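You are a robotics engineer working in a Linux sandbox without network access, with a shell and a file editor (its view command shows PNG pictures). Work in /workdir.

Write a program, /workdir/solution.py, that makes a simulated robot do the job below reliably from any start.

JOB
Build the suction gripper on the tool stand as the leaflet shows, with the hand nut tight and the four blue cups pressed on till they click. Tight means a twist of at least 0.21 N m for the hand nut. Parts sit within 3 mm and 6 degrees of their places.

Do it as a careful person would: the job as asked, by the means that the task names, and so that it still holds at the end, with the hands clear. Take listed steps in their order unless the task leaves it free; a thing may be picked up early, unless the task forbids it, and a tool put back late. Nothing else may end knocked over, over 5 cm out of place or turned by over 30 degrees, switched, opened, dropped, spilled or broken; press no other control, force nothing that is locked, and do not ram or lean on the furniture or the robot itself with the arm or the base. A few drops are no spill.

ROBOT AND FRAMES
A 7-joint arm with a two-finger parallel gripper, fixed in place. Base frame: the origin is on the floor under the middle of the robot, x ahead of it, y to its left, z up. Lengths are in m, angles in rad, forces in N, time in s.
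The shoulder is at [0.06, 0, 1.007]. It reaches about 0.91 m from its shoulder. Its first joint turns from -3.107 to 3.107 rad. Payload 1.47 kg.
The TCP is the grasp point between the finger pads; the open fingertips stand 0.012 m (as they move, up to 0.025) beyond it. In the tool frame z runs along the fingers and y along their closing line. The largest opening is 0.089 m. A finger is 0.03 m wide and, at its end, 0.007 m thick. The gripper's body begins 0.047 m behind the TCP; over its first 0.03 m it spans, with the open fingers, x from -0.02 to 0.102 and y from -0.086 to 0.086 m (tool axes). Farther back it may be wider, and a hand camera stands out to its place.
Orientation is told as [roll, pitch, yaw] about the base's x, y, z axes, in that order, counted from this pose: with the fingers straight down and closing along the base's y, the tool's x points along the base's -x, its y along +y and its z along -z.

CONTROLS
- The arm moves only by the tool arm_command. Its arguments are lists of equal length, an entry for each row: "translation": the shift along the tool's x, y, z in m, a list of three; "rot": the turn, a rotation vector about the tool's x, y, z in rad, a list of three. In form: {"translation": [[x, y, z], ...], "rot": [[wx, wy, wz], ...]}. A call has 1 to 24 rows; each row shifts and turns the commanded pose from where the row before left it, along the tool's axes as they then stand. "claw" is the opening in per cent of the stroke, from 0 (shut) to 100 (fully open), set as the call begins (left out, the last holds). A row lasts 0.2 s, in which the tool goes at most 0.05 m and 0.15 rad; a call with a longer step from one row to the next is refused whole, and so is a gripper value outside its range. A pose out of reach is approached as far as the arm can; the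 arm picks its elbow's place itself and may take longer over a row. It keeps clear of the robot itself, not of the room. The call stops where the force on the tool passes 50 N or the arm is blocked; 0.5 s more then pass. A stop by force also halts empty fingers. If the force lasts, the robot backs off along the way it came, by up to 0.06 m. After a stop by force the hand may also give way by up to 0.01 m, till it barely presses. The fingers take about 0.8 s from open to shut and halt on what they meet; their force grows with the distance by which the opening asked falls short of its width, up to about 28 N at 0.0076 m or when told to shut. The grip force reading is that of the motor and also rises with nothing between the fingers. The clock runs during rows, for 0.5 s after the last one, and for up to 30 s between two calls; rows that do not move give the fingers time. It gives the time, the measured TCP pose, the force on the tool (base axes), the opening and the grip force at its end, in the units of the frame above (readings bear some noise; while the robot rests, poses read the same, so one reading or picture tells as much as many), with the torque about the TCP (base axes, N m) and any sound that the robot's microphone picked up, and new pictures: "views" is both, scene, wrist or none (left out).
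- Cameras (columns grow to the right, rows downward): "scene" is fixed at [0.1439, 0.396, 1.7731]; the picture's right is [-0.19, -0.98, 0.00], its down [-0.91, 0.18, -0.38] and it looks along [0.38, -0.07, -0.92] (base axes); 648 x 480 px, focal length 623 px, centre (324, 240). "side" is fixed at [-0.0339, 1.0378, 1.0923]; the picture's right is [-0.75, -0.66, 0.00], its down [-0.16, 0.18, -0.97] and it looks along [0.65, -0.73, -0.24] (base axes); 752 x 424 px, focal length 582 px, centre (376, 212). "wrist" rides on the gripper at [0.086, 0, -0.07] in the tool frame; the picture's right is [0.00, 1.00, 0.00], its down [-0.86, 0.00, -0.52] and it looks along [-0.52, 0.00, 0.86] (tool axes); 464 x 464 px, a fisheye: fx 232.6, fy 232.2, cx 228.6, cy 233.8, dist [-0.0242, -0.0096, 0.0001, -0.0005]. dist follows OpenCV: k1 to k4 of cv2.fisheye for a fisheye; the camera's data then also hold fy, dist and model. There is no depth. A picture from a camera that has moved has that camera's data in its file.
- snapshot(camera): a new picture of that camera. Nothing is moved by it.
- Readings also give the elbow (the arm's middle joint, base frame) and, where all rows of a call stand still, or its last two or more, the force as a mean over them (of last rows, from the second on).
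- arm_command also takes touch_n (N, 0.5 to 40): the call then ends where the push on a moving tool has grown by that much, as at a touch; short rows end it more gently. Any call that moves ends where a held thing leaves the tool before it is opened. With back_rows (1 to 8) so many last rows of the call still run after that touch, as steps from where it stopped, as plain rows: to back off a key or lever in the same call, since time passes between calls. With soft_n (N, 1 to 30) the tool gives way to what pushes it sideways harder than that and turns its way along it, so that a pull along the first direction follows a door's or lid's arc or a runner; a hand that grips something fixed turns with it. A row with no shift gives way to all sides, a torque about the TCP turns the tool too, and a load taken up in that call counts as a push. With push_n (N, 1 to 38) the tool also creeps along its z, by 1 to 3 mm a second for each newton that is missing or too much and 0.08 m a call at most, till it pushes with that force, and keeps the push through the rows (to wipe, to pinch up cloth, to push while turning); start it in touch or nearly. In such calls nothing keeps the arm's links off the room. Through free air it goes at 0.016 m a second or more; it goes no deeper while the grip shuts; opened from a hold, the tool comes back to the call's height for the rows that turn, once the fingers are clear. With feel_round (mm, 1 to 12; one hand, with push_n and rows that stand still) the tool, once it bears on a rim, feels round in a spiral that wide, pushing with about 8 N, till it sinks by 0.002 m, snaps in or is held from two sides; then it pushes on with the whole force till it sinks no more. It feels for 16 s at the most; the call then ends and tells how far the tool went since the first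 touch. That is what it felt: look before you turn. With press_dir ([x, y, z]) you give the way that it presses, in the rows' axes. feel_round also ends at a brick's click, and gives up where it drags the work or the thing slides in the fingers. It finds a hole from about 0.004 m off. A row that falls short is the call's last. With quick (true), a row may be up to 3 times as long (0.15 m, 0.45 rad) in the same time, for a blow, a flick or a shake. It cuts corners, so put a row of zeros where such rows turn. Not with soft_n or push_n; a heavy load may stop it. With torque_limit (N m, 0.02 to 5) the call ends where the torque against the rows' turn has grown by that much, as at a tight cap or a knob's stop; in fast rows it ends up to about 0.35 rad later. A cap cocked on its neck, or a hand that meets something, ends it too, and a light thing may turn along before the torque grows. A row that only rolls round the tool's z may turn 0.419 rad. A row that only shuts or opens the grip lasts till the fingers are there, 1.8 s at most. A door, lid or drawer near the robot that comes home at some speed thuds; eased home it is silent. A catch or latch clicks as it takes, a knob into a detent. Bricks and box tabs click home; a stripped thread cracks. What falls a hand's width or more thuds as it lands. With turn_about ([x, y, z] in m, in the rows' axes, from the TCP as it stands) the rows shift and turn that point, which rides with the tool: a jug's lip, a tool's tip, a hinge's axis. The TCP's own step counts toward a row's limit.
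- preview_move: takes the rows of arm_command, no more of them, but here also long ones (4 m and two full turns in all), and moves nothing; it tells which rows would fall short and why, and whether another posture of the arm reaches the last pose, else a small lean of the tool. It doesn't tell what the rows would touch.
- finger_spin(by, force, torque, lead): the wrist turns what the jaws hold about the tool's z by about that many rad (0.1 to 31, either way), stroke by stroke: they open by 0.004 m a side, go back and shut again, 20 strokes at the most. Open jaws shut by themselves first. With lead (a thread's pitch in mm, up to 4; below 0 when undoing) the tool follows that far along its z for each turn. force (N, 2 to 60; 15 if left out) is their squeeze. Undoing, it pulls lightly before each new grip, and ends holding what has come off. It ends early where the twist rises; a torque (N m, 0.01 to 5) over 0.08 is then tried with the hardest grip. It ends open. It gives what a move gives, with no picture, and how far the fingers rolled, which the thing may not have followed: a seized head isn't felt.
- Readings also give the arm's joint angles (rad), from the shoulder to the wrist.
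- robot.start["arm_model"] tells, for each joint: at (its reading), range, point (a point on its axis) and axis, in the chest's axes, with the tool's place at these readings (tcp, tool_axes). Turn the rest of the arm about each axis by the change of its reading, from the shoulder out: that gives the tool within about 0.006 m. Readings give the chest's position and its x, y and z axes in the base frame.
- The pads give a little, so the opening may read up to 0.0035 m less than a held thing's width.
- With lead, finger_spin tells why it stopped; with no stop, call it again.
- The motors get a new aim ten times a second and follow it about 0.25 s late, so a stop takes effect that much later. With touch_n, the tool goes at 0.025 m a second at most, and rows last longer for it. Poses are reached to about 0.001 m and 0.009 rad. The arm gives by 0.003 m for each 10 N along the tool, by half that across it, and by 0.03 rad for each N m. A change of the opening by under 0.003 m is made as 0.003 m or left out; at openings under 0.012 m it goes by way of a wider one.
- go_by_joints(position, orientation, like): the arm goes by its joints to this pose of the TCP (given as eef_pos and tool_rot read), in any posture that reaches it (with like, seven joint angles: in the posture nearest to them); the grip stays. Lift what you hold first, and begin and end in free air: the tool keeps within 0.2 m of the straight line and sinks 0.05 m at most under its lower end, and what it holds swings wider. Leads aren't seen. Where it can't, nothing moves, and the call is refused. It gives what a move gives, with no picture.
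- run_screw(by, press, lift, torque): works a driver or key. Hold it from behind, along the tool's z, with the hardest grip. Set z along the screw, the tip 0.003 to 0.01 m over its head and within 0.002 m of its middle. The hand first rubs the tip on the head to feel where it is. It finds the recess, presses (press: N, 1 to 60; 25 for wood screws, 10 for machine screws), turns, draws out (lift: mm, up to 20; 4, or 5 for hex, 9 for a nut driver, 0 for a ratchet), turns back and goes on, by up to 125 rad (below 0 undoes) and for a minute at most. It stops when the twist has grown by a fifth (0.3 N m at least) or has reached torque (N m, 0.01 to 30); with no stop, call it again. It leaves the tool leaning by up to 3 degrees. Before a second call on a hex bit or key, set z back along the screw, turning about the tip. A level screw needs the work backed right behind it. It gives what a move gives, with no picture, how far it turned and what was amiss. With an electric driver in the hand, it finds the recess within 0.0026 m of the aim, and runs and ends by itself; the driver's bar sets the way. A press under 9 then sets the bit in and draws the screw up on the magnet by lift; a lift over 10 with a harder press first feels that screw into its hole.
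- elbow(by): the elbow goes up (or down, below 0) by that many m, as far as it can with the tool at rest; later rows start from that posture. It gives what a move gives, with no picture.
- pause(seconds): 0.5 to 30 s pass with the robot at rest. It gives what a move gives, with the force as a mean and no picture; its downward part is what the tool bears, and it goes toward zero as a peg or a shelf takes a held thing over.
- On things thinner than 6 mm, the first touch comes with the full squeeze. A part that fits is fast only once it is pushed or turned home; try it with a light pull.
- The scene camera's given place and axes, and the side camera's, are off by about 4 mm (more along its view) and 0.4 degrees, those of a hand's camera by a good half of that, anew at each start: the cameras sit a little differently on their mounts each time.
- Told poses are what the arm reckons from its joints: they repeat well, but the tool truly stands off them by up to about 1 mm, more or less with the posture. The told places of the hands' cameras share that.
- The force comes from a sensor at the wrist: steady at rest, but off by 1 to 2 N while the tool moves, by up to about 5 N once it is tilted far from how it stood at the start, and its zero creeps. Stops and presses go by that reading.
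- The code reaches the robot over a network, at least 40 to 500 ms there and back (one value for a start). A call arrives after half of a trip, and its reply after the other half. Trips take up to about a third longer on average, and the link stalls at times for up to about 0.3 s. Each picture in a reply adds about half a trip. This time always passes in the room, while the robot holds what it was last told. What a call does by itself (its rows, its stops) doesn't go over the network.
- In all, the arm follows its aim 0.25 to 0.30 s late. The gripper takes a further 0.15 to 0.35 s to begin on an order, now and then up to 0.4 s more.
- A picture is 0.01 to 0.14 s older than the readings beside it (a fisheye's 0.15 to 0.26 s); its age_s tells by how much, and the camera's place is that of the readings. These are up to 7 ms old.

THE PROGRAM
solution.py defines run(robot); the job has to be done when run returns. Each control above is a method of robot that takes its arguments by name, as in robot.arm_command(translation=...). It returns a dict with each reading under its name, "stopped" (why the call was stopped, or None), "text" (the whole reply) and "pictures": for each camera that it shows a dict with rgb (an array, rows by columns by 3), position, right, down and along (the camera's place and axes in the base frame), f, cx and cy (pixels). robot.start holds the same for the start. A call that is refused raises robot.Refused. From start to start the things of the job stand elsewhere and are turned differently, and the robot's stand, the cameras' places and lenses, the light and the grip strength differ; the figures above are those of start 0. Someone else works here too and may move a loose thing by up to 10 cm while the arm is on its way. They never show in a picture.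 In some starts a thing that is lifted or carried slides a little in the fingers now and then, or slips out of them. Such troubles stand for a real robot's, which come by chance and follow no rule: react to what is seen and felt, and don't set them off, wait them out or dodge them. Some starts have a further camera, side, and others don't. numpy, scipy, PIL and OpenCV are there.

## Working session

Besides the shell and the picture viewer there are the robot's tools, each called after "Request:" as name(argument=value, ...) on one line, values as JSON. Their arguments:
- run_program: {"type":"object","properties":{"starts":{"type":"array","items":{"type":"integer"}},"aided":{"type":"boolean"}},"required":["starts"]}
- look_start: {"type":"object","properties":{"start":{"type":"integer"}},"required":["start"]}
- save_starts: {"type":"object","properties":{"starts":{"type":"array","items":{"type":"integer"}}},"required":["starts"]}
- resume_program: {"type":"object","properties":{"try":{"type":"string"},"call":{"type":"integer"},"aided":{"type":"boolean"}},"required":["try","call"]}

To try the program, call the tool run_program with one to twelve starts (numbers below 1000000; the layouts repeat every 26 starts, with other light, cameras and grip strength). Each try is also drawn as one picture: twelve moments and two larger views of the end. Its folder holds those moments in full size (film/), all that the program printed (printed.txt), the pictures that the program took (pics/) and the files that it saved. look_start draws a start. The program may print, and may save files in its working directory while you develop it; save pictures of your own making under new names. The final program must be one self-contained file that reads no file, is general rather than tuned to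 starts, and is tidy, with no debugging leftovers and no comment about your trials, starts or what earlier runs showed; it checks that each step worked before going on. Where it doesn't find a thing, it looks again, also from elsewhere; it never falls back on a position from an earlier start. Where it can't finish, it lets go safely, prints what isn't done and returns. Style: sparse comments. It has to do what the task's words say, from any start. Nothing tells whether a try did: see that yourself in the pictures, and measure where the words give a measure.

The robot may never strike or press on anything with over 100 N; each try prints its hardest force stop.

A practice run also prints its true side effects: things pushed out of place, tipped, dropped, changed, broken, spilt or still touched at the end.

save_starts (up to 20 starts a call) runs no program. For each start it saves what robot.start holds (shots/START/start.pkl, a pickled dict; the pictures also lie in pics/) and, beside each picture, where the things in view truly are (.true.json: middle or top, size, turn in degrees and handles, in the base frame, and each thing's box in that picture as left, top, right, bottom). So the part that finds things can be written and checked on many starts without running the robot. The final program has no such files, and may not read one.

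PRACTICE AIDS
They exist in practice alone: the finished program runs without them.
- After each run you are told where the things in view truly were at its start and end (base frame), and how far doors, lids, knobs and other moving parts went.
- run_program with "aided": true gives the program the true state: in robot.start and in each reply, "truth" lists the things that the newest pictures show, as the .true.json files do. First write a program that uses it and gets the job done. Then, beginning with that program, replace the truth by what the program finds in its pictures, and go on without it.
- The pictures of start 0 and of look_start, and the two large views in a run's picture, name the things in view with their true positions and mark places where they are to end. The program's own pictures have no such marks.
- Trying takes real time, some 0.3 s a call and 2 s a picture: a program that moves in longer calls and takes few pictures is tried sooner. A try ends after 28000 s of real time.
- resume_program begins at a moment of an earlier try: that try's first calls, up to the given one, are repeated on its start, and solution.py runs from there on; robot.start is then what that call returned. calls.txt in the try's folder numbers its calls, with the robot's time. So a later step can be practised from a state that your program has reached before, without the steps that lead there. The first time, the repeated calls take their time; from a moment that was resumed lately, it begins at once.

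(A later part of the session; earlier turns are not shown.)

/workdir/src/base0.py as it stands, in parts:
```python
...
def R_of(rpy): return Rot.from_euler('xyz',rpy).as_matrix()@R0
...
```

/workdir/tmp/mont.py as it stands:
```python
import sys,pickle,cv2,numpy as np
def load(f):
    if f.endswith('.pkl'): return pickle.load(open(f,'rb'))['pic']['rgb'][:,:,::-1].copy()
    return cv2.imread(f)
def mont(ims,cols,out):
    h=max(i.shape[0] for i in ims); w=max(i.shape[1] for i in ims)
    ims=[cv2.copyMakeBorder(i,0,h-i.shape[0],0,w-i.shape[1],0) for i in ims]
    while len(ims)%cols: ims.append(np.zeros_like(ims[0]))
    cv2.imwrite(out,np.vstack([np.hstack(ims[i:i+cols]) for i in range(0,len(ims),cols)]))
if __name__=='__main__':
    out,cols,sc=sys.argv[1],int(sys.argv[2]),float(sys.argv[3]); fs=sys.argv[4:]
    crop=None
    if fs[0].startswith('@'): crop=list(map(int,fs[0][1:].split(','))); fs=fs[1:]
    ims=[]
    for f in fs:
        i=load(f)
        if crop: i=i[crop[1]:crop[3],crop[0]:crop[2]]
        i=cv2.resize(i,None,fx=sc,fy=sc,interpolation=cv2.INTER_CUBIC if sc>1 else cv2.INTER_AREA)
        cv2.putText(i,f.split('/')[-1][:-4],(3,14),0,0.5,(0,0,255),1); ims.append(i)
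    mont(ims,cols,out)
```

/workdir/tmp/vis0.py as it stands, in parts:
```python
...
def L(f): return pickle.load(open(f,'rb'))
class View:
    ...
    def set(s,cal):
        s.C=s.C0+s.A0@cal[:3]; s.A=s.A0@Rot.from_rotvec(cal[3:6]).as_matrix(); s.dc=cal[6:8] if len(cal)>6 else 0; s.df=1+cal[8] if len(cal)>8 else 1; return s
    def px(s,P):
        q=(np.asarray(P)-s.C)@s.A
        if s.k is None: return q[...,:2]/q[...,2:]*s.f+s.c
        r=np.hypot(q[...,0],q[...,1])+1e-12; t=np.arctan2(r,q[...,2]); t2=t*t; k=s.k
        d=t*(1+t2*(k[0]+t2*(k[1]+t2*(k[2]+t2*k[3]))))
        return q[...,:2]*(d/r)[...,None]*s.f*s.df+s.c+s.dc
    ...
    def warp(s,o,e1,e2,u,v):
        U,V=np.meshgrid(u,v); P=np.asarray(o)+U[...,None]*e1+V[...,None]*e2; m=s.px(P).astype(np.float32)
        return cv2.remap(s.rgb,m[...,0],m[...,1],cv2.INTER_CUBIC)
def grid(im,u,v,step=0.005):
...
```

View /workdir/tmp/a.png

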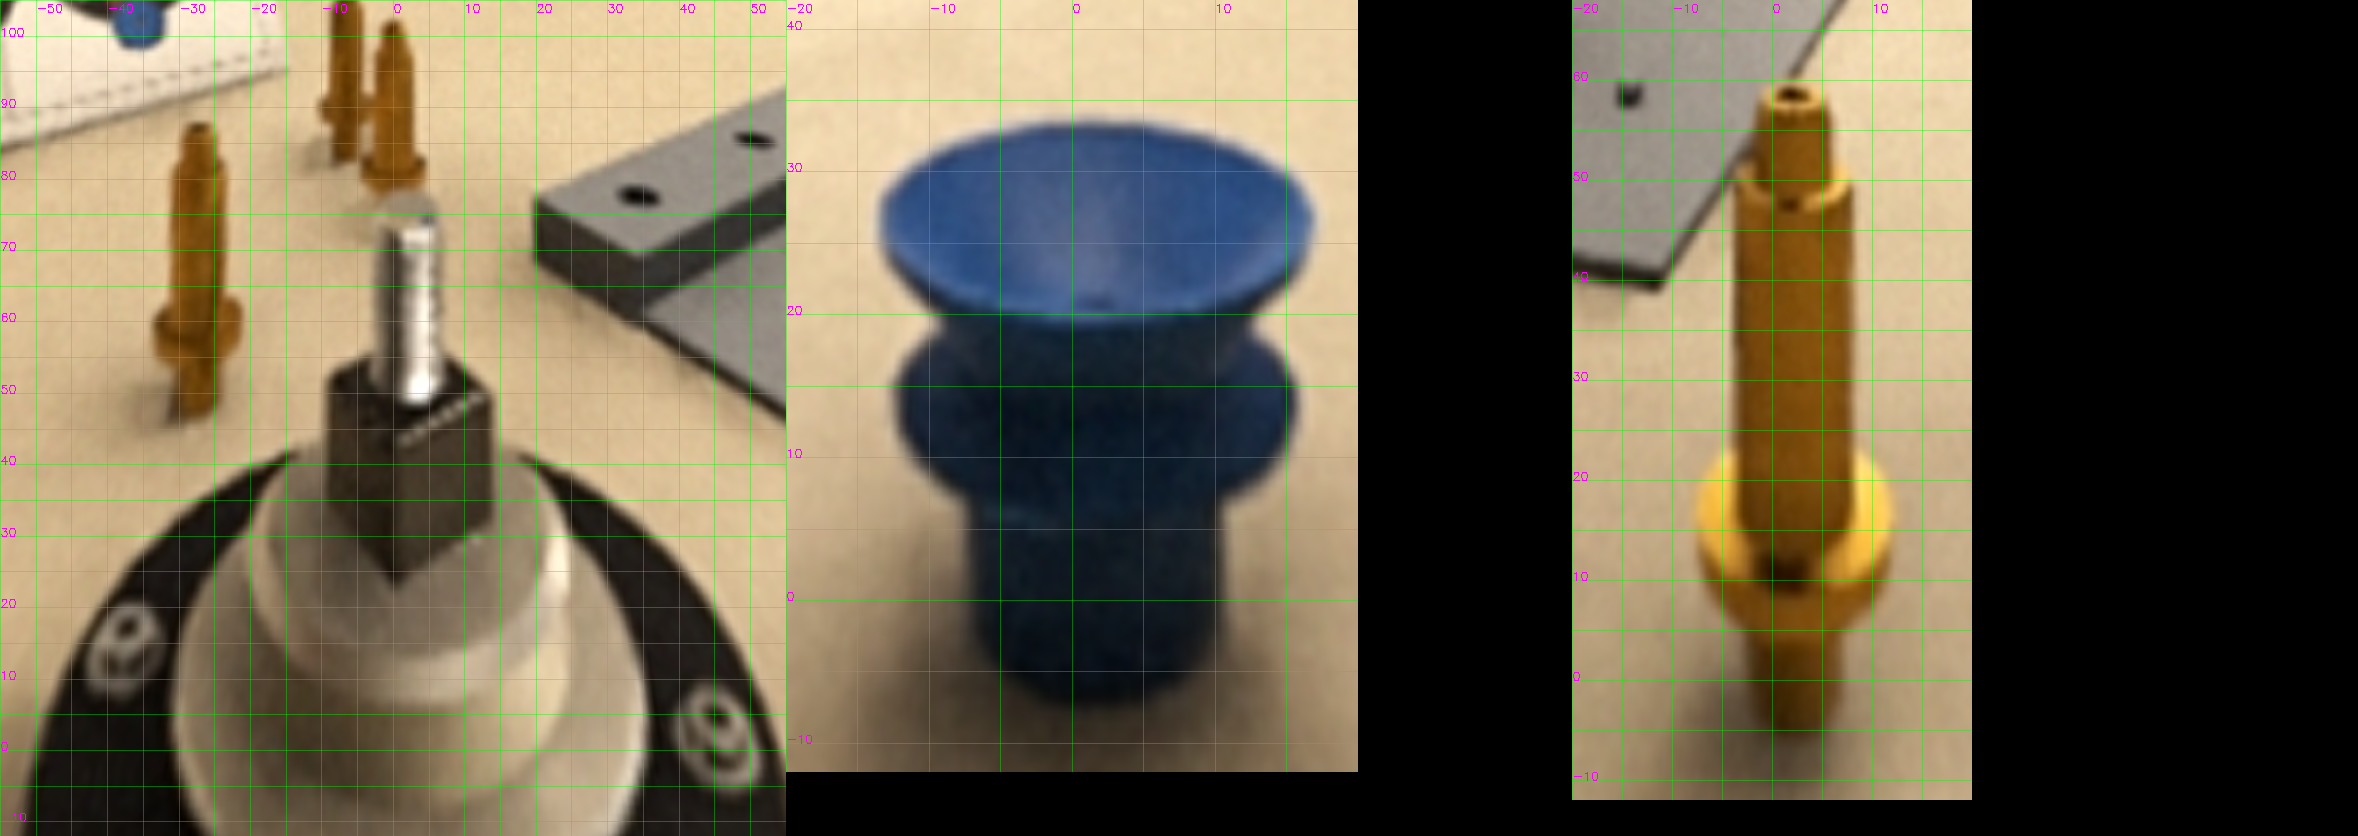

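View /workdir/tmp/b.png

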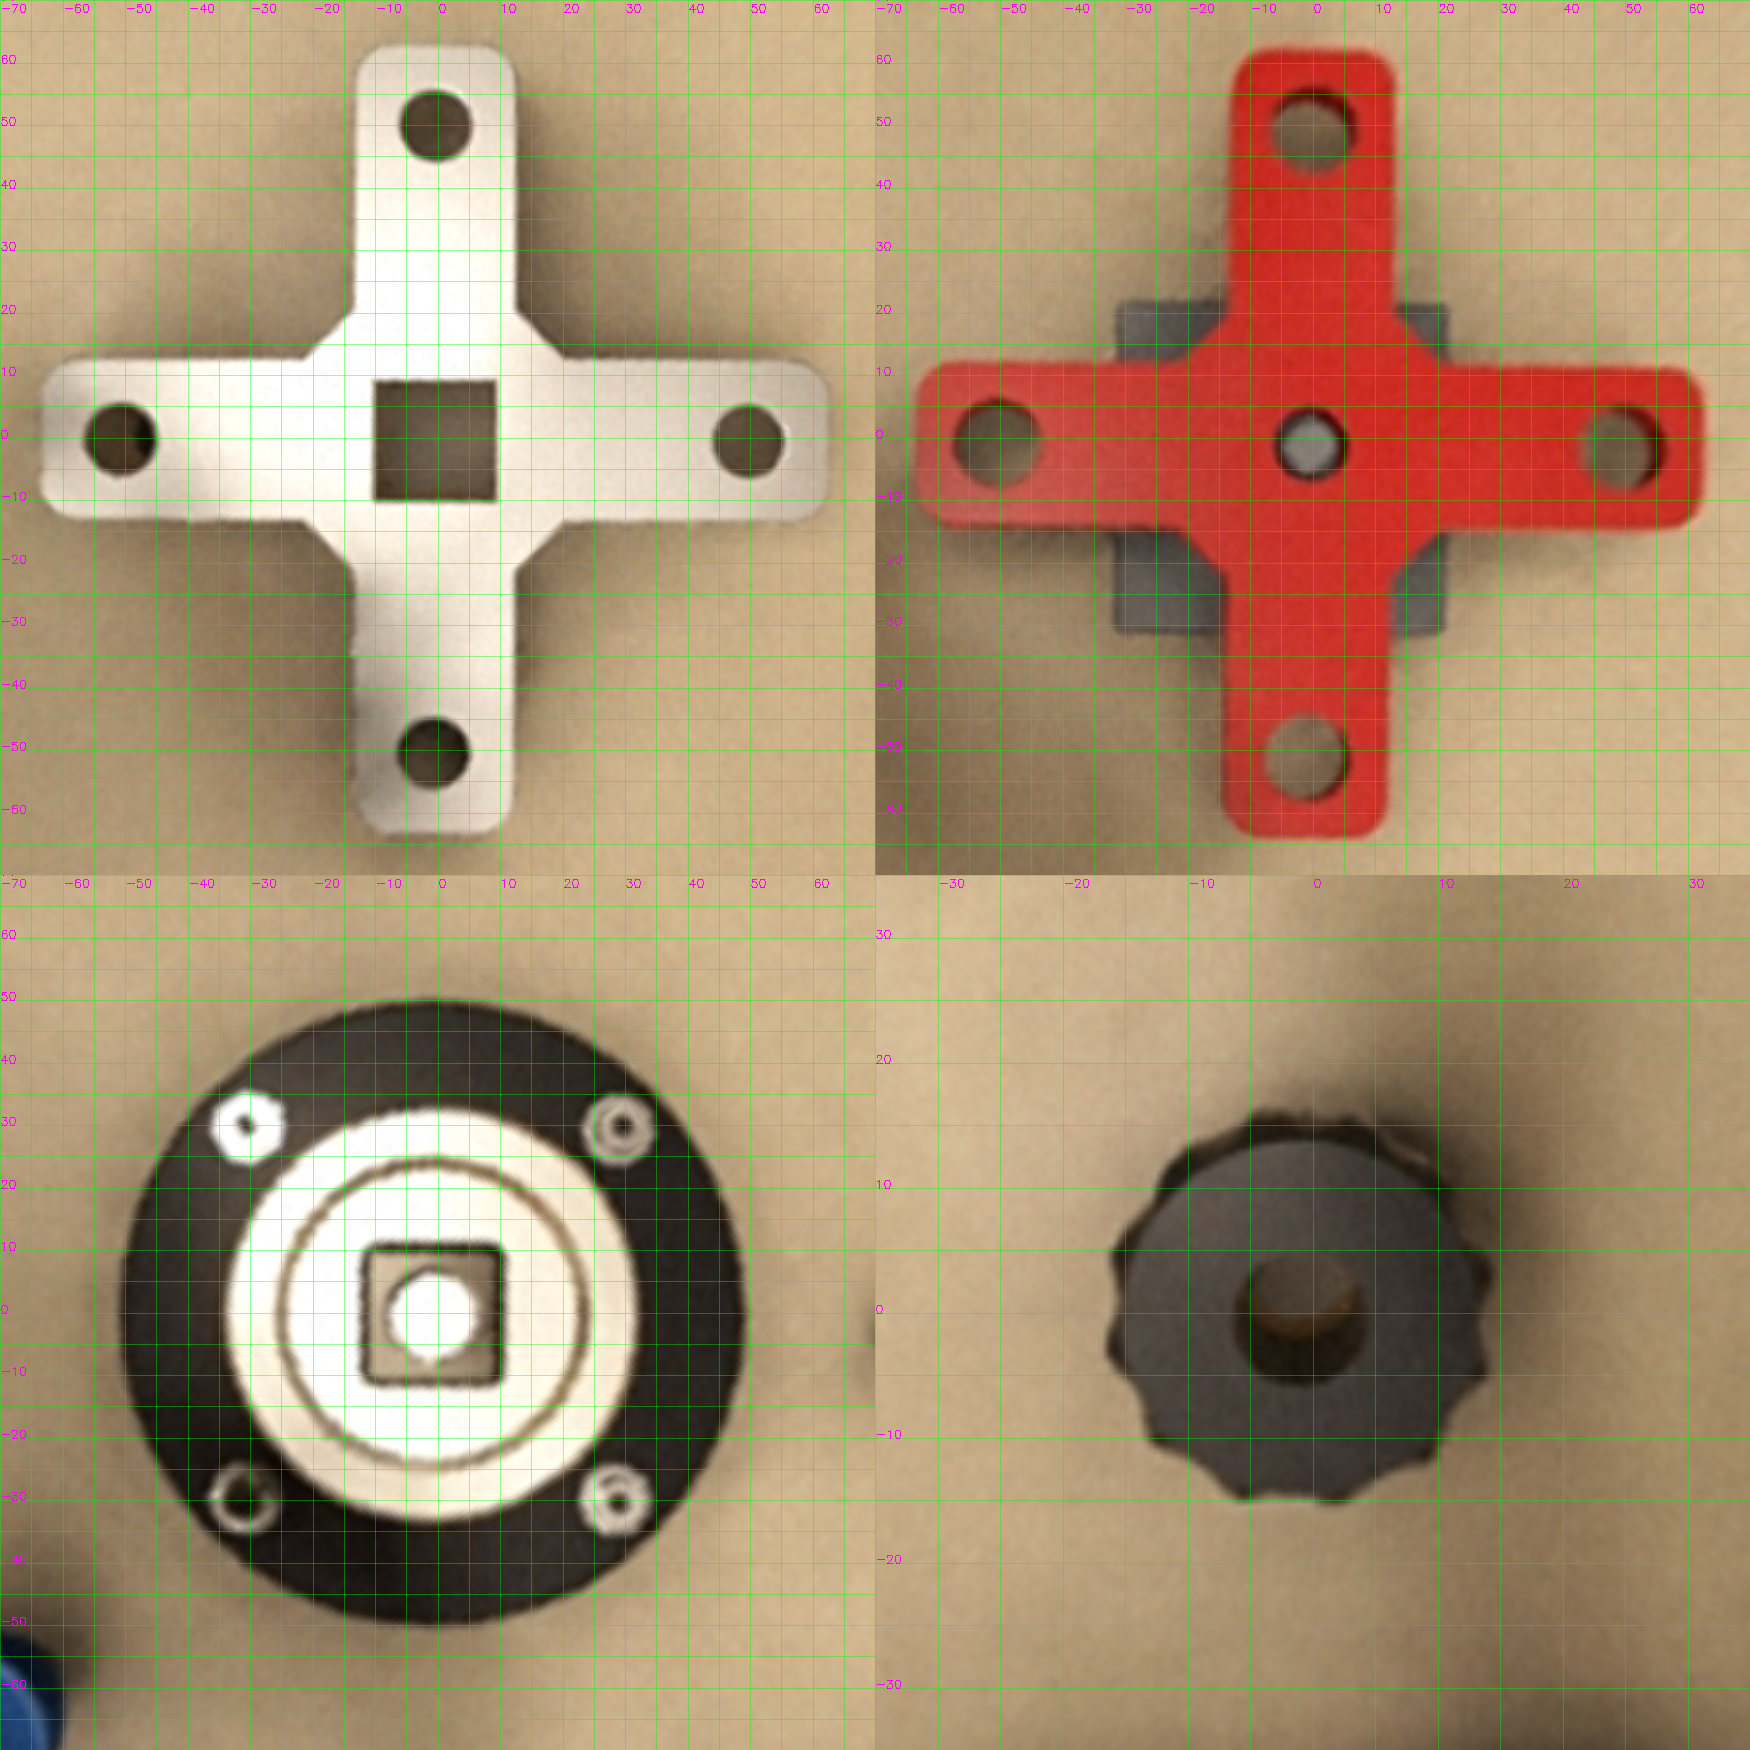

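```bash
cd /workdir; cat > tmp/ba.py <<'E'
# dimension survey: free-form bundle adjustment over the start-0 pictures
from vis0 import *
from mont import mont
import glob
from scipy.optimize import least_squares
from matplotlib.path import Path
E
python3 -c "import matplotlib" 2>&1; cat > tmp/ba.py <<'E'
from vis0 import *
from mont import mont
import glob,sys
D=dict(  # mm
 sb=50,sbz=6,sf=31.5,sfz0=6,sfz=12,su=22.5,suz=30,su2=20.5,suz2=32,bo=9,boz=50,sd=5,sdz=75,sd2=4,sdz2=76,bx=30,bz=10,br=5.3,
 mw=13,ml=63,mh=5.75,mp=50,ms=9.8,mz=20,
 rw=13,rl=63,rh=7,rp=50,rc=5.9,rz=5,
 t0=5,tc=9.5,tcz0=13,tcz=17,tb=6,tbz=50,tt=4,ttz=57.5,tt2=3,tz=59,
 cn=9,cb=14,cbz=15,cl=15,cz=27.7,ch=2,chz=21,
 nt=14,nh=5.4,nz=19)
def ring(r,z,n=48,c=(0,0)):
    a=np.arange(n)*2*np.pi/n; return np.column_stack([c[0]+r*np.cos(a),c[1]+r*np.sin(a),np.full(n,z)]),np.column_stack([-np.sin(a),np.cos(a),0*a])
def seg(a,b,n):
    a=np.array(a,float);b=np.array(b,float); t=(np.arange(n)+.5)/n; return a+t[:,None]*(b-a),np.tile((b-a)/np.linalg.norm(b-a),(n,1))
def four(e):
    return [(e[0]@Rot.from_euler('z',k*np.pi/2).as_matrix().T,e[1]@Rot.from_euler('z',k*np.pi/2).as_matrix().T) for k in range(4)]
def wall(r,z0,z1,C,n=8):
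    rho=np.hypot(C[0],C[1]); ph=np.arctan2(C[1],C[0]); d=np.arccos(min(1,r/rho))
    return [seg([r*np.cos(ph+s*d),r*np.sin(ph+s*d),z0],[r*np.cos(ph+s*d),r*np.sin(ph+s*d),z1],n) for s in(-1,1)]
def cyl(P,r,z0,z1,m=.25): return (np.hypot(P[...,0],P[...,1])<r-m)&(P[...,2]>z0+m)&(P[...,2]<z1-m)
def model(k,d,C):
    d=type('d',(),d)
    if k=='stand':
        E=[ring(d.sb,d.sbz,90),ring(d.sb,0,90),ring(d.sf,d.sfz,60),ring(d.su2,d.suz2),ring(d.sd2,d.sdz2,16)]+wall(d.sd,54,73,C)+four(seg([d.bo,d.bo,35],[d.bo,d.bo,48],5))+four(seg([d.bo,-7,d.suz2],[d.bo,7,d.suz2],5))+four(seg([d.bo,-7,d.boz],[d.bo,7,d.boz],5))+four(ring(d.br,d.bz,12,(d.bx,d.bx)))
        ins=lambda P:cyl(P,d.sb,-1,d.sbz)|cyl(P,d.sf,0,d.sfz)|cyl(P,d.su,0,d.suz)|cyl(P,d.su2,0,d.suz2)|cyl(P,d.sd,0,d.sdz)|((np.abs(P[...,:2]).max(-1)<d.bo-.25)&(P[...,2]<d.boz-.25))
    if k in('man','ret'):
        w,l,h,p,z=(d.mw,d.ml,d.mh,d.mp,d.mz) if k=='man' else (d.rw,d.rl,d.rh,d.rp,d.rz)
        E=four(ring(h,z,16,(p,0)))+four(seg([23,w,z],[56,w,z],10))+four(seg([23,-w,z],[56,-w,z],10))+four(seg([l,-6,z],[l,6,z],5))
        E+=four(seg([d.ms,-8,z],[d.ms,8,z],6)) if k=='man' else [ring(d.rc,z,16)]
        ins=lambda P:P[...,0]>1e9
    if k=='stem':
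        E=[ring(d.t0,0,16),ring(d.tc,d.tcz0,24),ring(d.tc,d.tcz,24),ring(d.tb,d.tbz,16),ring(d.tt2,d.tz,12)]+wall(d.t0,1,11,C,4)+wall(d.tb,19,48,C,12)+wall(d.tt,51,57,C,4)
        ins=lambda P:cyl(P,d.t0,0,20)|cyl(P,d.tc,d.tcz0,d.tcz)|cyl(P,d.tb,15,d.tbz)|cyl(P,d.tt,20,d.ttz)
    if k=='cup':
        E=[ring(d.cn,0,24),ring(d.cb,d.cbz,32),ring(d.cl,d.cz,48),ring(d.ch,d.chz,8)]+wall(d.cn,1,10,C,5)
        ins=lambda P:(np.hypot(P[...,0],P[...,1])<np.interp(P[...,2],[0,11,d.cbz,19.5,d.cz],[d.cn,d.cn,d.cb,10.5,d.cl],0,0)-.3)&(np.hypot(P[...,0],P[...,1])>np.interp(P[...,2],[d.chz-.5,d.chz,d.cz],[-1,3,15.3]))
    if k=='nut':
        E=[ring(d.nh,d.nz,20),ring(d.nt,d.nz,40)]; ins=lambda P:P[...,0]>1e9
    return np.vstack([e[0] for e in E]),np.vstack([e[1] for e in E]),ins
objs=[('stand',.59,.35,.74,0),('man',.507,.601,.74,np.radians(15)),('ret',.69,.52,.756,0),('stem',.454,.302,.74,0),('stem',.67,.344,.74,0),('cup',.471,-.041,.74,0),('cup',.52,.288,.74,0),('nut',.569,.453,.74,0)]
fs=[f'../runs/003_start0/{n}.pkl' for n in 'high st1 st2 st3 st4 st5 man0 man1 ret0 ret1 stem0 stem1'.split()]+[f'../runs/004_start0/{n}.pkl' for n in 'stA stB cupA cupB stemA stemB nutA manA'.split()]
V=[View(L(f)['pic']) for f in fs]
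keys=list(D); nk=len(keys); no=len(objs); nv=len(V)
x0=np.concatenate([[D[k] for k in keys],np.zeros(4*no),np.zeros(9),np.zeros(6*nv)]); x=x0.copy()
sig=np.concatenate([np.full(nk,1.0),np.tile([.4,.4,.2,10],no),[2,2,2,4,4,4,1,1,.01],np.tile([.3,.3,.3,.7,.7,.7],nv)]); sig[nk:nk+2]=2
for k in 'ml mz rl tz nz'.split(): sig[keys.index(k)]=.2
def unpack(x):
    d=dict(zip(keys,x[:nk])); O=x[nk:nk+4*no].reshape(-1,4); c=x[nk+4*no:nk+4*no+9]; pv=x[nk+4*no+9:].reshape(-1,6)
    for v,e in zip(V,pv): v.set(np.r_[(c[:6]+e)*1e-3,c[6:8],c[8]*1e-3])
    return d,[(np.array(o[1:4])+e[:3]*1e-3,Rot.from_euler('z',o[4]+e[3]*1e-3).as_matrix()) for o,e in zip(objs,O)]
def pts(d,po,i,j):
    p,R=po[j]; C=(V[i].C-p)@R*1e3; P,T,ins=model(objs[j][0],d,C); return P,T,ins,C,p,R
def measure(x,reach):
    d,po=unpack(x); M=[]
    for i,v in enumerate(V):
        for j in range(no):
            if objs[j][0]=='nut' and i==nv-1: continue
            P,T,ins,C,p,R=pts(d,po,i,j); u=v.px(p+P@R.T*1e-3); c=u.mean(0)
            if np.linalg.norm(C)>(400 if j<3 else 230) or np.hypot(*(c-232))>150 or c[1]>300: continue
            r=C-P; r/=np.linalg.norm(r,axis=1)[:,None]; vis=~ins(P[:,None]+r[:,None]*np.arange(.8,110,.8)[:,None]).any(1)
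            vis&=~((u[:,1]>268)&(np.abs(u[:,0]-229)>75))&(u[:,1]<370)&(np.hypot(*(u-232).T)<225)
            t=v.px(p+(P+T*.1)@R.T*1e-3)-u; ok=np.linalg.norm(t,axis=1); t/=ok[:,None]; n=t[:,::-1]*[1,-1]
            s=np.arange(-reach-1,reach+1.01,.25); g=(u[:,None]+s[:,None]*n[:,None]).astype(np.float32)
            pr=sum(cv2.remap(v.img,g[...,0]+np.float32(k*t[:,:1]),g[...,1]+np.float32(k*t[:,1:]),cv2.INTER_CUBIC) for k in(-.7,0,.7))/3
            gr=np.linalg.norm(pr[:,6:]-pr[:,:-6],axis=2); s=s[3:-3]; k=(gr*np.exp(-.5*(s/reach)**2)).argmax(1).clip(1,len(s)-2); I=np.arange(len(k))
            for _ in range(3): k=(k+np.where(gr[I,k+1]>gr[I,k],1,np.where(gr[I,k-1]>gr[I,k],-1,0))).clip(1,len(s)-2)
            a,b,c=gr[I,k-1],gr[I,k],gr[I,k+1]; off=s[k]+.25*(.5*(a-c)/(a-2*b+c-1e-9)).clip(-1,1)
            vis&=(b>14)&(b>=a)&(b>=c); M.append((i,j,vis,(u+off[:,None]*n)[vis],n[vis],np.minimum(1,b[vis]/50)))
    return M
def res(x,M,only=None):
    d,po=unpack(x); out=[]
    for i,j,vis,u,n,w in M:
        P,T,ins,C,p,R=pts(d,po,i,j); out.append(((V[i].px(p+P[vis]@R.T*1e-3)-u)*n).sum(1))
    return np.concatenate(out)
for it,reach in enumerate([5,4,3,2,2,1.5,1.5]):
    M=measure(x,reach); W=np.concatenate([m[5] for m in M]); r=res(x,M); J=np.zeros((len(r),len(x)))
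    free=range(len(x)) if it>1 else range(nk,len(x))
    for k in free:
        y=x.copy(); y[k]+=.01; J[:,k]=(res(y,M)-r)/.01
    dx=np.zeros(len(x))
    for _ in range(6):
        e=r+J@dx; w=W/(1+(e/(reach/4))**2)/.6**2; dx=np.linalg.solve(J.T@(J*w[:,None])+np.diag(sig**-2.),-J.T@(w*r)-(x-x0)/sig**2)
    x+=dx; print(it,len(r),np.median(np.abs(e)),flush=True)
print({k:round(v,2) for k,v in zip(keys,x[:nk].tolist())}); print(x[nk:nk+4*no].reshape(-1,4).round(2)); print(x[nk+4*no:nk+4*no+9].round(2)); print(x[nk+4*no+9:].reshape(-1,6).round(2))
pickle.dump(x,open('ba.pkl','wb'))
d,po=unpack(x); ims=[]
for i,j in[(13,0),(3,0),(2,0),(16,3),(14,5),(18,7)]:
    m=[m for m in M if m[:2]==(i,j)][0]; P,T,ins,C,p,R=pts(d,po,i,j); u=V[i].px(p+P[m[2]]@R.T*1e-3); lo=u.min(0)-6; sc=600/(u.max(0)+6-lo).max()
    im=cv2.warpAffine(V[i].rgb,np.array([[sc,0,-lo[0]*sc],[0,sc,-lo[1]*sc]]),(600,600),flags=cv2.INTER_CUBIC)[:,:,::-1].copy()
    for q in (u-lo)*sc: cv2.circle(im,tuple(q.round().astype(int)),2,(0,255,0),-1)
    ims.append(im)
mont(ims,3,'a.png')
E
cd tmp; time python3 ba.py
```

```text
Traceback (most recent call last):
  File "<string>", line 1, in <module>
    import matplotlib
ModuleNotFoundError: No module named 'matplotlib'
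0 5444 0.4237115341478056
1 5496 0.37982533300215804
2 5463 0.23378262895498625
3 5394 0.20978715286816957
4 5388 0.21072615753131513
5 5346 0.20185426038828685
6 5338 0.19899394634300943
{'sb': 50.08, 'sbz': 5.98, 'sf': 31.34, 'sfz0': 6.0, 'sfz': 14.81, 'su': 22.5, 'suz': 30.0, 'su2': 19.57, 'suz2': 33.67, 'bo': 8.36, 'boz': 51.51, 'sd': 4.76, 'sdz': 75.0, 'sd2': 4.17, 'sdz2': 76.39, 'bx': 29.12, 'bz': 8.76, 'br': 5.64, 'mw': 12.74, 'ml': 62.67, 'mh': 5.67, 'mp': 50.0, 'ms': 9.73, 'mz': 19.84, 'rw': 13.04, 'rl': 62.87, 'rh': 6.88, 'rp': 50.07, 'rc': 5.89, 'rz': 4.5, 't0': 4.63, 'tc': 9.47, 'tcz0': 14.17, 'tcz': 18.11, 'tb': 5.89, 'tbz': 50.68, 'tt': 3.95, 'ttz': 57.5, 'tt2': 1.69, 'tz': 58.72, 'cn': 8.8, 'cb': 13.89, 'cbz': 14.55, 'cl': 14.86, 'cz': 27.21, 'ch': 2.17, 'chz': 19.44, 'nt': 14.38, 'nh': 5.25, 'nz': 18.71}
[[-0.59 -0.24  0.5  -0.97]
 [ 0.23 -0.22 -0.16  1.46]
 [-0.18 -1.18 -0.02 -5.2 ]
 [-1.35  0.49 -0.03  0.  ]
 [-0.58 -0.37 -0.05 -0.  ]
 [-0.64  0.7   0.16  0.  ]
 [-0.51 -0.26 -0.34 -0.  ]
 [-0.49 -0.17 -0.29 -0.  ]]
[-0.12 -0.89  0.75  6.22  2.24 -3.12 -0.79 -2.33 -0.  ]
[[ 0.21  0.13 -0.33 -0.44  0.11  0.57]
 [-0.32 -0.02  0.04 -0.34 -0.11 -0.03]
 [-0.45 -0.17  0.27 -0.23 -1.2  -0.37]
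 [-0.05 -0.3   0.25  0.38  0.23  0.26]
 [ 0.02  0.55  0.3  -0.94  0.21  0.03]
 [-0.14 -0.87 -0.33  1.3  -0.19  0.09]
 [ 0.26  0.02  0.02  0.04  0.48 -0.32]
 [-0.38 -0.19 -0.29  0.21 -0.28 -0.11]
 [-0.28  0.25  0.01 -0.23 -0.33 -0.09]
 [-0.39  0.08  0.03  0.01 -0.31 -0.2 ]
 [ 0.24  0.21 -0.01 -0.16  0.31  0.25]
 [-0.02 -0.29 -0.06  0.33 -0.04 -0.01]
 [ 0.12  0.42  0.25 -0.21  0.11 -0.3 ]
 [ 0.62  0.58 -0.24 -0.47  0.48  0.12]
 [ 0.26  0.25 -0.12  0.51  0.36 -0.02]
 [ 0.09 -0.1   0.39 -0.1   0.04  0.01]
 [ 0.33  0.22 -0.15 -0.18  0.32  0.28]
 [-0.14 -0.21  0.37  0.28 -0.06 -0.26]
 [ 0.21 -0.25 -0.17  0.14  0.1   0.03]
 [-0.19 -0.32 -0.22  0.28 -0.14 -0.03]]
real	0m27.319s
user	0m24.677s
sys	0m0.313s
```

View /workdir/tmp/a.png

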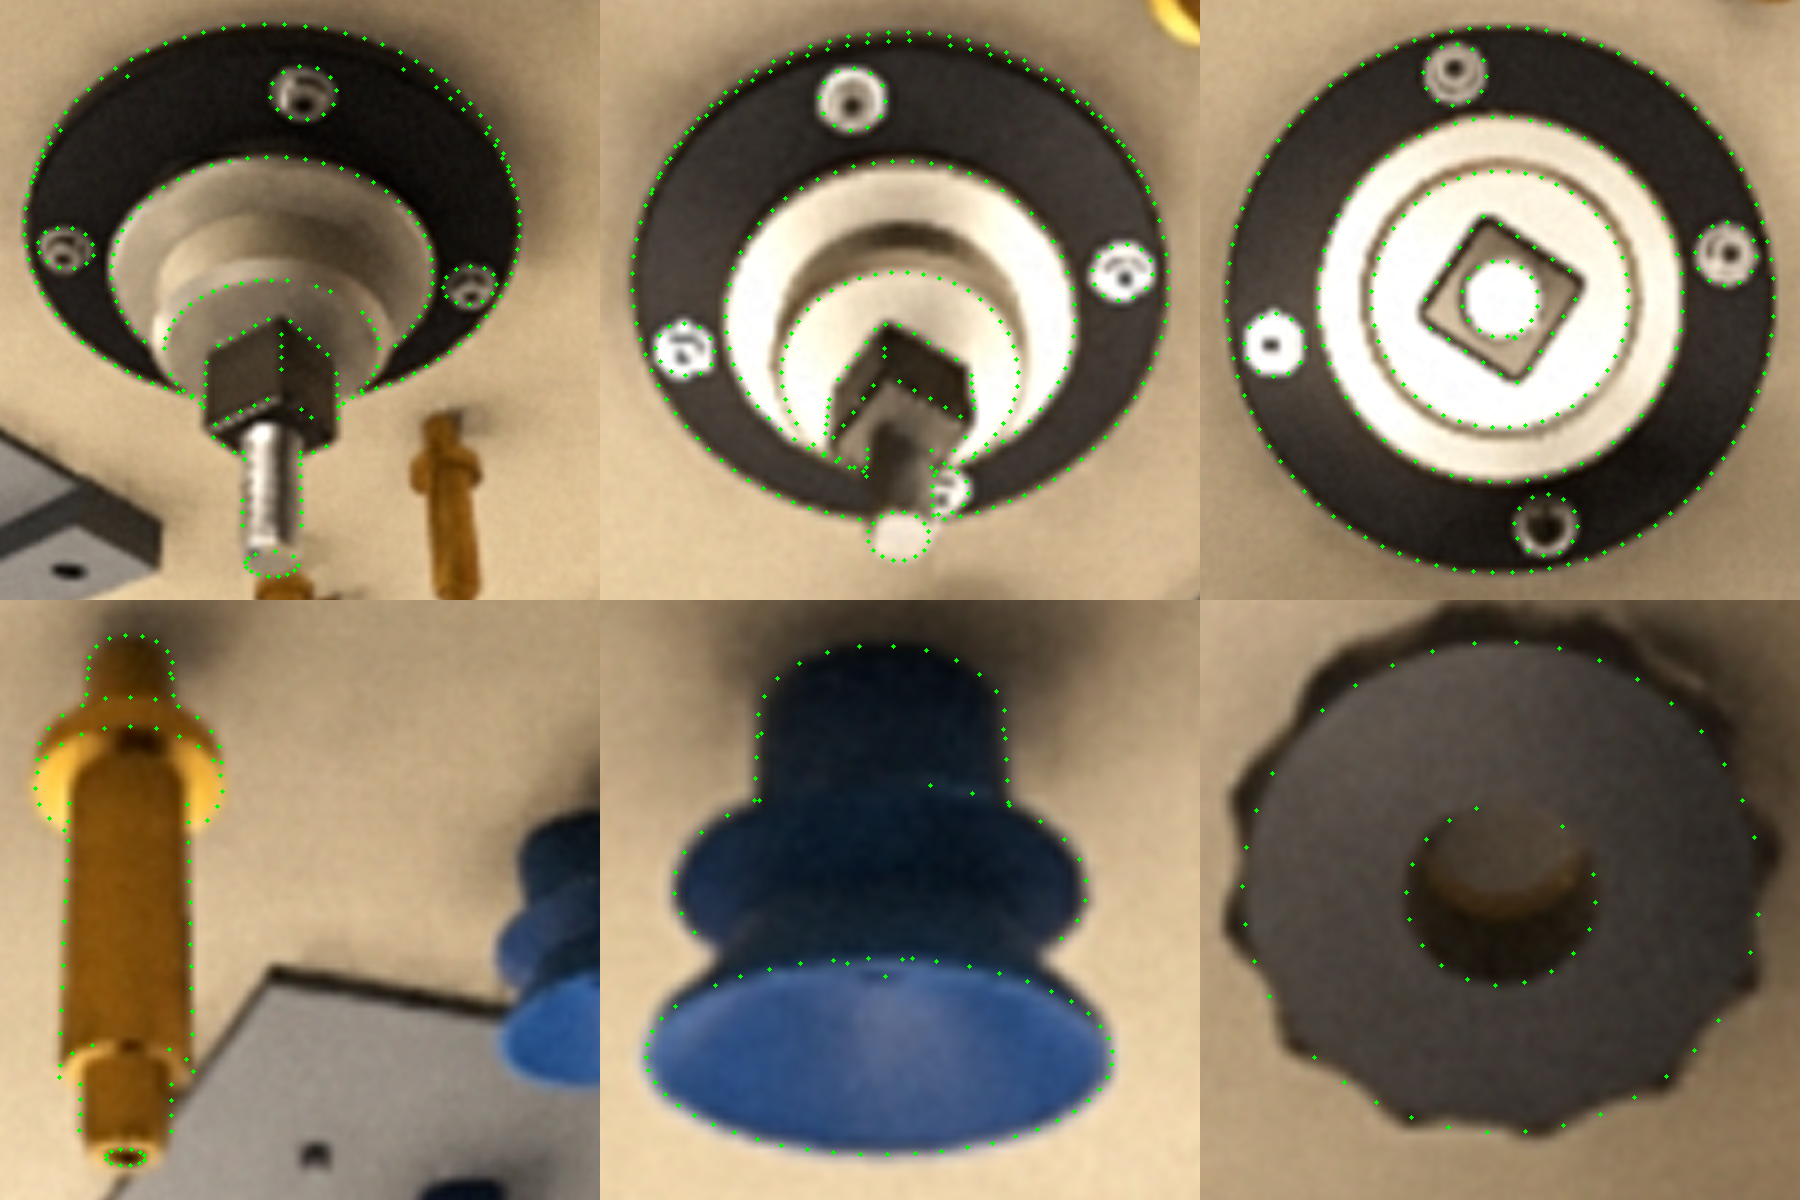

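```bash
cd /workdir; cat > tmp/m2.py <<'E'
from vis0 import *
from mont import mont
import sys; sys.path.insert(0,'../src'); from base0 import R_of
cal=np.array([-0.12e-3,-0.89e-3,0.75e-3,6.22e-3,2.24e-3,-3.12e-3,-0.79,-2.33,0])
ims=[]
for f,mode in(('man0','pad'),('c30','face'),('man0','face'),('shut','face')):
    d=L(f'../runs/003_start0/{f}.pkl'); v=View(d['pic'],cal); p=np.array(d['last']['eef_pos']); R=R_of(d['last']['tool_rot']); w=d['last']['width']
    print((v.C0-p)@R,(R.T@v.A0).round(4).tolist(),w)
    v.rgb=(255*(v.rgb/255.)**0.5).astype(np.uint8)
    if mode=='pad':
        u=np.arange(-.03,.03,.00012); vv=np.arange(.035,-.06,-.00012); im=v.warp(p+R[:,1]*w/2,R[:,0],R[:,2],u,vv)
    else:
        u=np.arange(-.005,.09,.00012); vv=np.arange(.035,-.06,-.00012); im=v.warp(p+R[:,0]*.015,R[:,1],R[:,2],u,vv)
    ims.append(grid(im,u,vv)[:,:,::-1])
mont(ims,2,'a.png')
E
cd tmp; python3 m2.py
```

```text
[ 0.08556016  0.00011278 -0.0708016 ] [[-0.0002, -0.8564, -0.5163], [1.0, 0.0001, -0.0006], [0.0005, -0.5163, 0.8564]] 0.0887
[ 8.49215816e-02  7.08661619e-05 -7.06002829e-02] [[0.0007, -0.8566, -0.5159], [1.0, 0.0016, -0.0014], [0.0021, -0.5159, 0.8566]] 0.0267
[ 0.08556016  0.00011278 -0.0708016 ] [[-0.0002, -0.8564, -0.5163], [1.0, 0.0001, -0.0006], [0.0005, -0.5163, 0.8564]] 0.0887
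[ 8.49215816e-02  7.08661619e-05 -7.06002829e-02] [[0.0007, -0.8566, -0.5159], [1.0, 0.0016, -0.0014], [0.002, -0.5159, 0.8566]] 0.0
```

View /workdir/tmp/a.png

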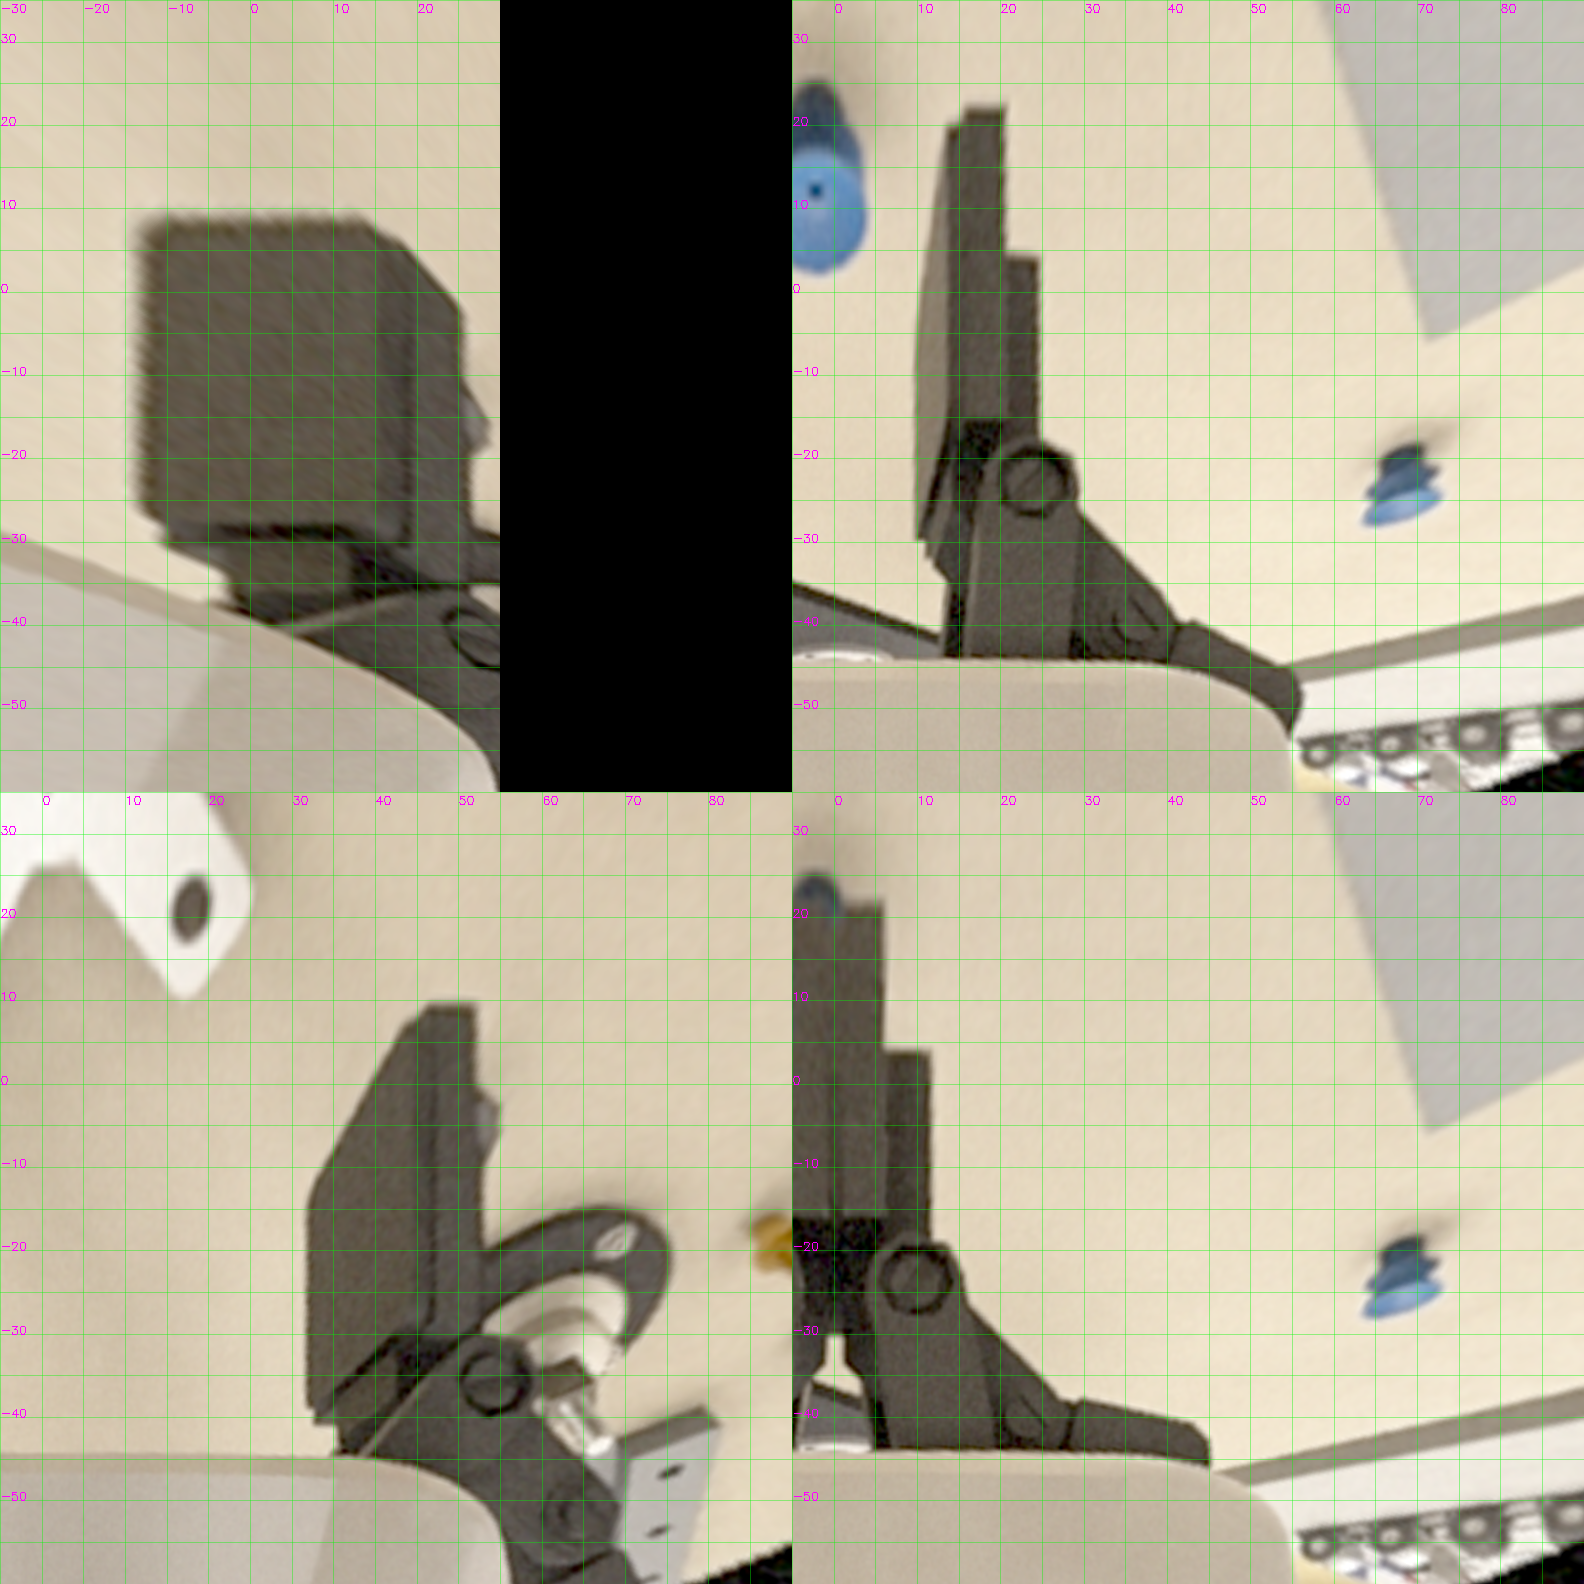

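```bash
cd /workdir; cat > tmp/m3.py <<'E'
from vis0 import *
import re,sys; sys.path.insert(0,'../src'); from base0 import R_of
np.set_printoptions(precision=2,suppress=True,linewidth=200)
A=np.array([[0,-0.8566,-0.516],[1,0,0],[0,-0.516,0.8566]]); u,_,v=np.linalg.svd(A); A=u@v
for run in('003','004'):
  for l in open(f'../runs/{run}_start0/printed.txt'):
    m=re.match(r'(\w+) t .* err \[(.*?)\] rerr \[(.*?)\]',l)
    if not m: continue
    d=L(f'../runs/{run}_start0/{m[1]}.pkl'); v=View(d['pic']); p=np.array(d['last']['eef_pos']); R=R_of(d['last']['tool_rot'])
    err=np.array(m[2].split(),float); rerr=np.array(m[3].split(),float)*1e3
    Rc=v.A0@A.T; pc=v.C0-Rc@np.array([.0855,0,-.0705])
    dr=Rot.from_matrix(Rc@R.T).as_rotvec()*1e3
    print(f'{m[1]:6}','cam-eef(tool)',((pc-p)*1e3)@R,dr@R,' cam-cmd(tool)',((pc-p)*1e3+err)@R,(dr+rerr)@R,'eef-cmd',err@R,rerr@R)
E
cd tmp; python3 m3.py
```

```text
high   cam-eef(tool) [-0.56  0.31 -0.05] [ 1.78 -0.54  1.59]  cam-cmd(tool) [-0.95  0.09 -0.05] [0.23 0.46 0.77] eef-cmd [-0.39 -0.22 -0.  ] [-1.55  1.01 -0.81]
st1    cam-eef(tool) [-0.33  0.04 -0.38] [ 2.26 -0.47  0.91]  cam-cmd(tool) [-0.66 -0.29 -0.81] [-0.32  0.53  1.82] eef-cmd [-0.33 -0.33 -0.43] [-2.57  1.01  0.91]
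st2    cam-eef(tool) [-0.17 -0.07 -0.29] [ 2.05 -0.62  1.06]  cam-cmd(tool) [-1.16  0.41 -0.42] [-0.53  0.38  1.97] eef-cmd [-0.99  0.48 -0.13] [-2.57  1.01  0.91]
st3    cam-eef(tool) [-0.23 -0.03  0.05] [ 1.96 -1.38  0.01]  cam-cmd(tool) [-0.72  0.36 -0.55] [ 1.    0.62 -0.99] eef-cmd [-0.5   0.39 -0.6 ] [-0.96  2.   -1.  ]
st4    cam-eef(tool) [-0.08 -0.42  0.37] [ 0.34 -0.39 -0.26]  cam-cmd(tool) [-0.47 -0.85 -0.23] [-1.65 -0.4  -1.26] eef-cmd [-0.38 -0.44 -0.6 ] [-1.99 -0.01 -1.  ]
st5    cam-eef(tool) [ 0.24  0.38 -0.37] [ 2.1  -2.3   0.38]  cam-cmd(tool) [ 0.26  1.02 -0.86] [-2.94 -4.28 -0.42] eef-cmd [ 0.03  0.64 -0.5 ] [-5.04 -1.98 -0.8 ]
man0   cam-eef(tool) [ 0.04  0.06 -0.33] [ 0.54 -0.31  0.22]  cam-cmd(tool) [-0.23  0.13 -0.73] [0.1  4.65 4.27] eef-cmd [-0.27  0.08 -0.4 ] [-0.44  4.97  4.05]
man1   cam-eef(tool) [-0.35  0.08  0.27] [0.05 0.23 1.  ]  cam-cmd(tool) [-0.35 -0.24 -0.19] [-0.4   5.2   5.05] eef-cmd [ 0.   -0.32 -0.47] [-0.44  4.97  4.05]
ret0   cam-eef(tool) [0.07 0.31 0.02] [-0.57  0.23  1.37]  cam-cmd(tool) [-0.51  0.66 -0.34] [-1.47 -1.76  4.8 ] eef-cmd [-0.58  0.35 -0.36] [-0.9  -1.99  3.42]
ret1   cam-eef(tool) [-0.27  0.16 -0.28] [1.31 0.08 1.07]  cam-cmd(tool) [-0.44  0.69 -0.55] [-1.23 -1.91  5.22] eef-cmd [-0.17  0.53 -0.27] [-2.53 -1.99  4.14]
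stem0  cam-eef(tool) [-0.41  0.16 -0.19] [1.58 0.16 0.2 ]  cam-cmd(tool) [-1.07  0.04 -0.29] [ 4.58  0.19 -0.4 ] eef-cmd [-0.66 -0.13 -0.1 ] [ 3.    0.03 -0.6 ]
stem1  cam-eef(tool) [-0.46  0.15 -0.18] [ 2.32  0.25 -0.44]  cam-cmd(tool) [-0.85  0.48  0.12] [4.32 0.27 0.96] eef-cmd [-0.38  0.34  0.3 ] [2.   0.02 1.4 ]
stA    cam-eef(tool) [ 0.13 -0.47  0.1 ] [-1.    0.54  0.1 ]  cam-cmd(tool) [ 0.48 -1.08  0.14] [-2.01  2.53  1.91] eef-cmd [ 0.35 -0.6   0.04] [-1.01  1.99  1.81]
stB    cam-eef(tool) [-0.11 -0.37  0.27] [-0.86 -0.15 -0.04]  cam-cmd(tool) [ 0.4  -0.99  0.9 ] [-1.86  2.84  1.76] eef-cmd [ 0.51 -0.62  0.63] [-1.    2.99  1.8 ]
cupA   cam-eef(tool) [-0.34  0.07  0.28] [0.72 1.21 0.38]  cam-cmd(tool) [-0.02 -0.11 -0.12] [-0.73 -1.83 -2.24] eef-cmd [ 0.32 -0.18 -0.4 ] [-1.45 -3.04 -2.63]
cupB   cam-eef(tool) [-0.11 -0.01  0.32] [ 0.01  0.15 -1.5 ]  cam-cmd(tool) [-0.3   0.22  0.29] [-0.03  0.16  3.08] eef-cmd [-0.19  0.23 -0.03] [-0.05  0.01  4.58]
cupC   cam-eef(tool) [-0.03  0.11 -0.09] [ 1.68 -2.75  1.03]  cam-cmd(tool) [ 0.91 -0.33 -2.91] [ 1.65  0.23 -2.25] eef-cmd [ 0.95 -0.43 -2.82] [-0.03  2.98 -3.28]
stemA  cam-eef(tool) [-0.22 -0.53  0.35] [-0.45  0.09 -0.15]  cam-cmd(tool) [ 0.21 -0.61  0.23] [3.68 1.07 1.92] eef-cmd [ 0.43 -0.08 -0.12] [4.13 0.97 2.07]
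stemB  cam-eef(tool) [-0.5  -0.39  0.24] [-0.88  0.98  0.44]  cam-cmd(tool) [-0.46 -0.24 -0.19] [-2.77 -1.04  0.82] eef-cmd [ 0.04  0.15 -0.43] [-1.89 -2.01  0.37]
nutA   cam-eef(tool) [-0.31 -0.45  0.13] [0.78 0.4  0.03]  cam-cmd(tool) [-0.01 -0.54  0.03] [-1.22  0.39  1.73] eef-cmd [ 0.31 -0.08 -0.1 ] [-2.   -0.01  1.7 ]
nutB   cam-eef(tool) [-0.21  0.21 -0.24] [ 1.51 -1.35  1.49]  cam-cmd(tool) [ 7.56  5.31 -7.77] [-23.69  10.74  -2.89] eef-cmd [ 7.77  5.1  -7.52] [-25.21  12.08  -4.38]
manA   cam-eef(tool) [-0.36  0.12 -0.32] [ 0.31 -0.63 -0.05]  cam-cmd(tool) [-0.69 -0.34 -0.01] [ 0.89 -3.64  4.42] eef-cmd [-0.33 -0.46  0.32] [ 0.58 -3.01  4.47]
retA   cam-eef(tool) [-0.05  0.07 -0.3 ] [1.76 0.03 1.24]  cam-cmd(tool) [14.49 -3.52 -5.53] [ 1.93 16.09 -2.74] eef-cmd [14.53 -3.59 -5.23] [ 0.16 16.06 -3.97]
leaf   cam-eef(tool) [ 0.28  0.21 -0.49] [ 0.33 -2.52  2.31]  cam-cmd(tool) [-0.23 -0.41 -0.46] [ 0.17 -3.47 -0.13] eef-cmd [-0.51 -0.62  0.03] [-0.16 -0.95 -2.43]
```

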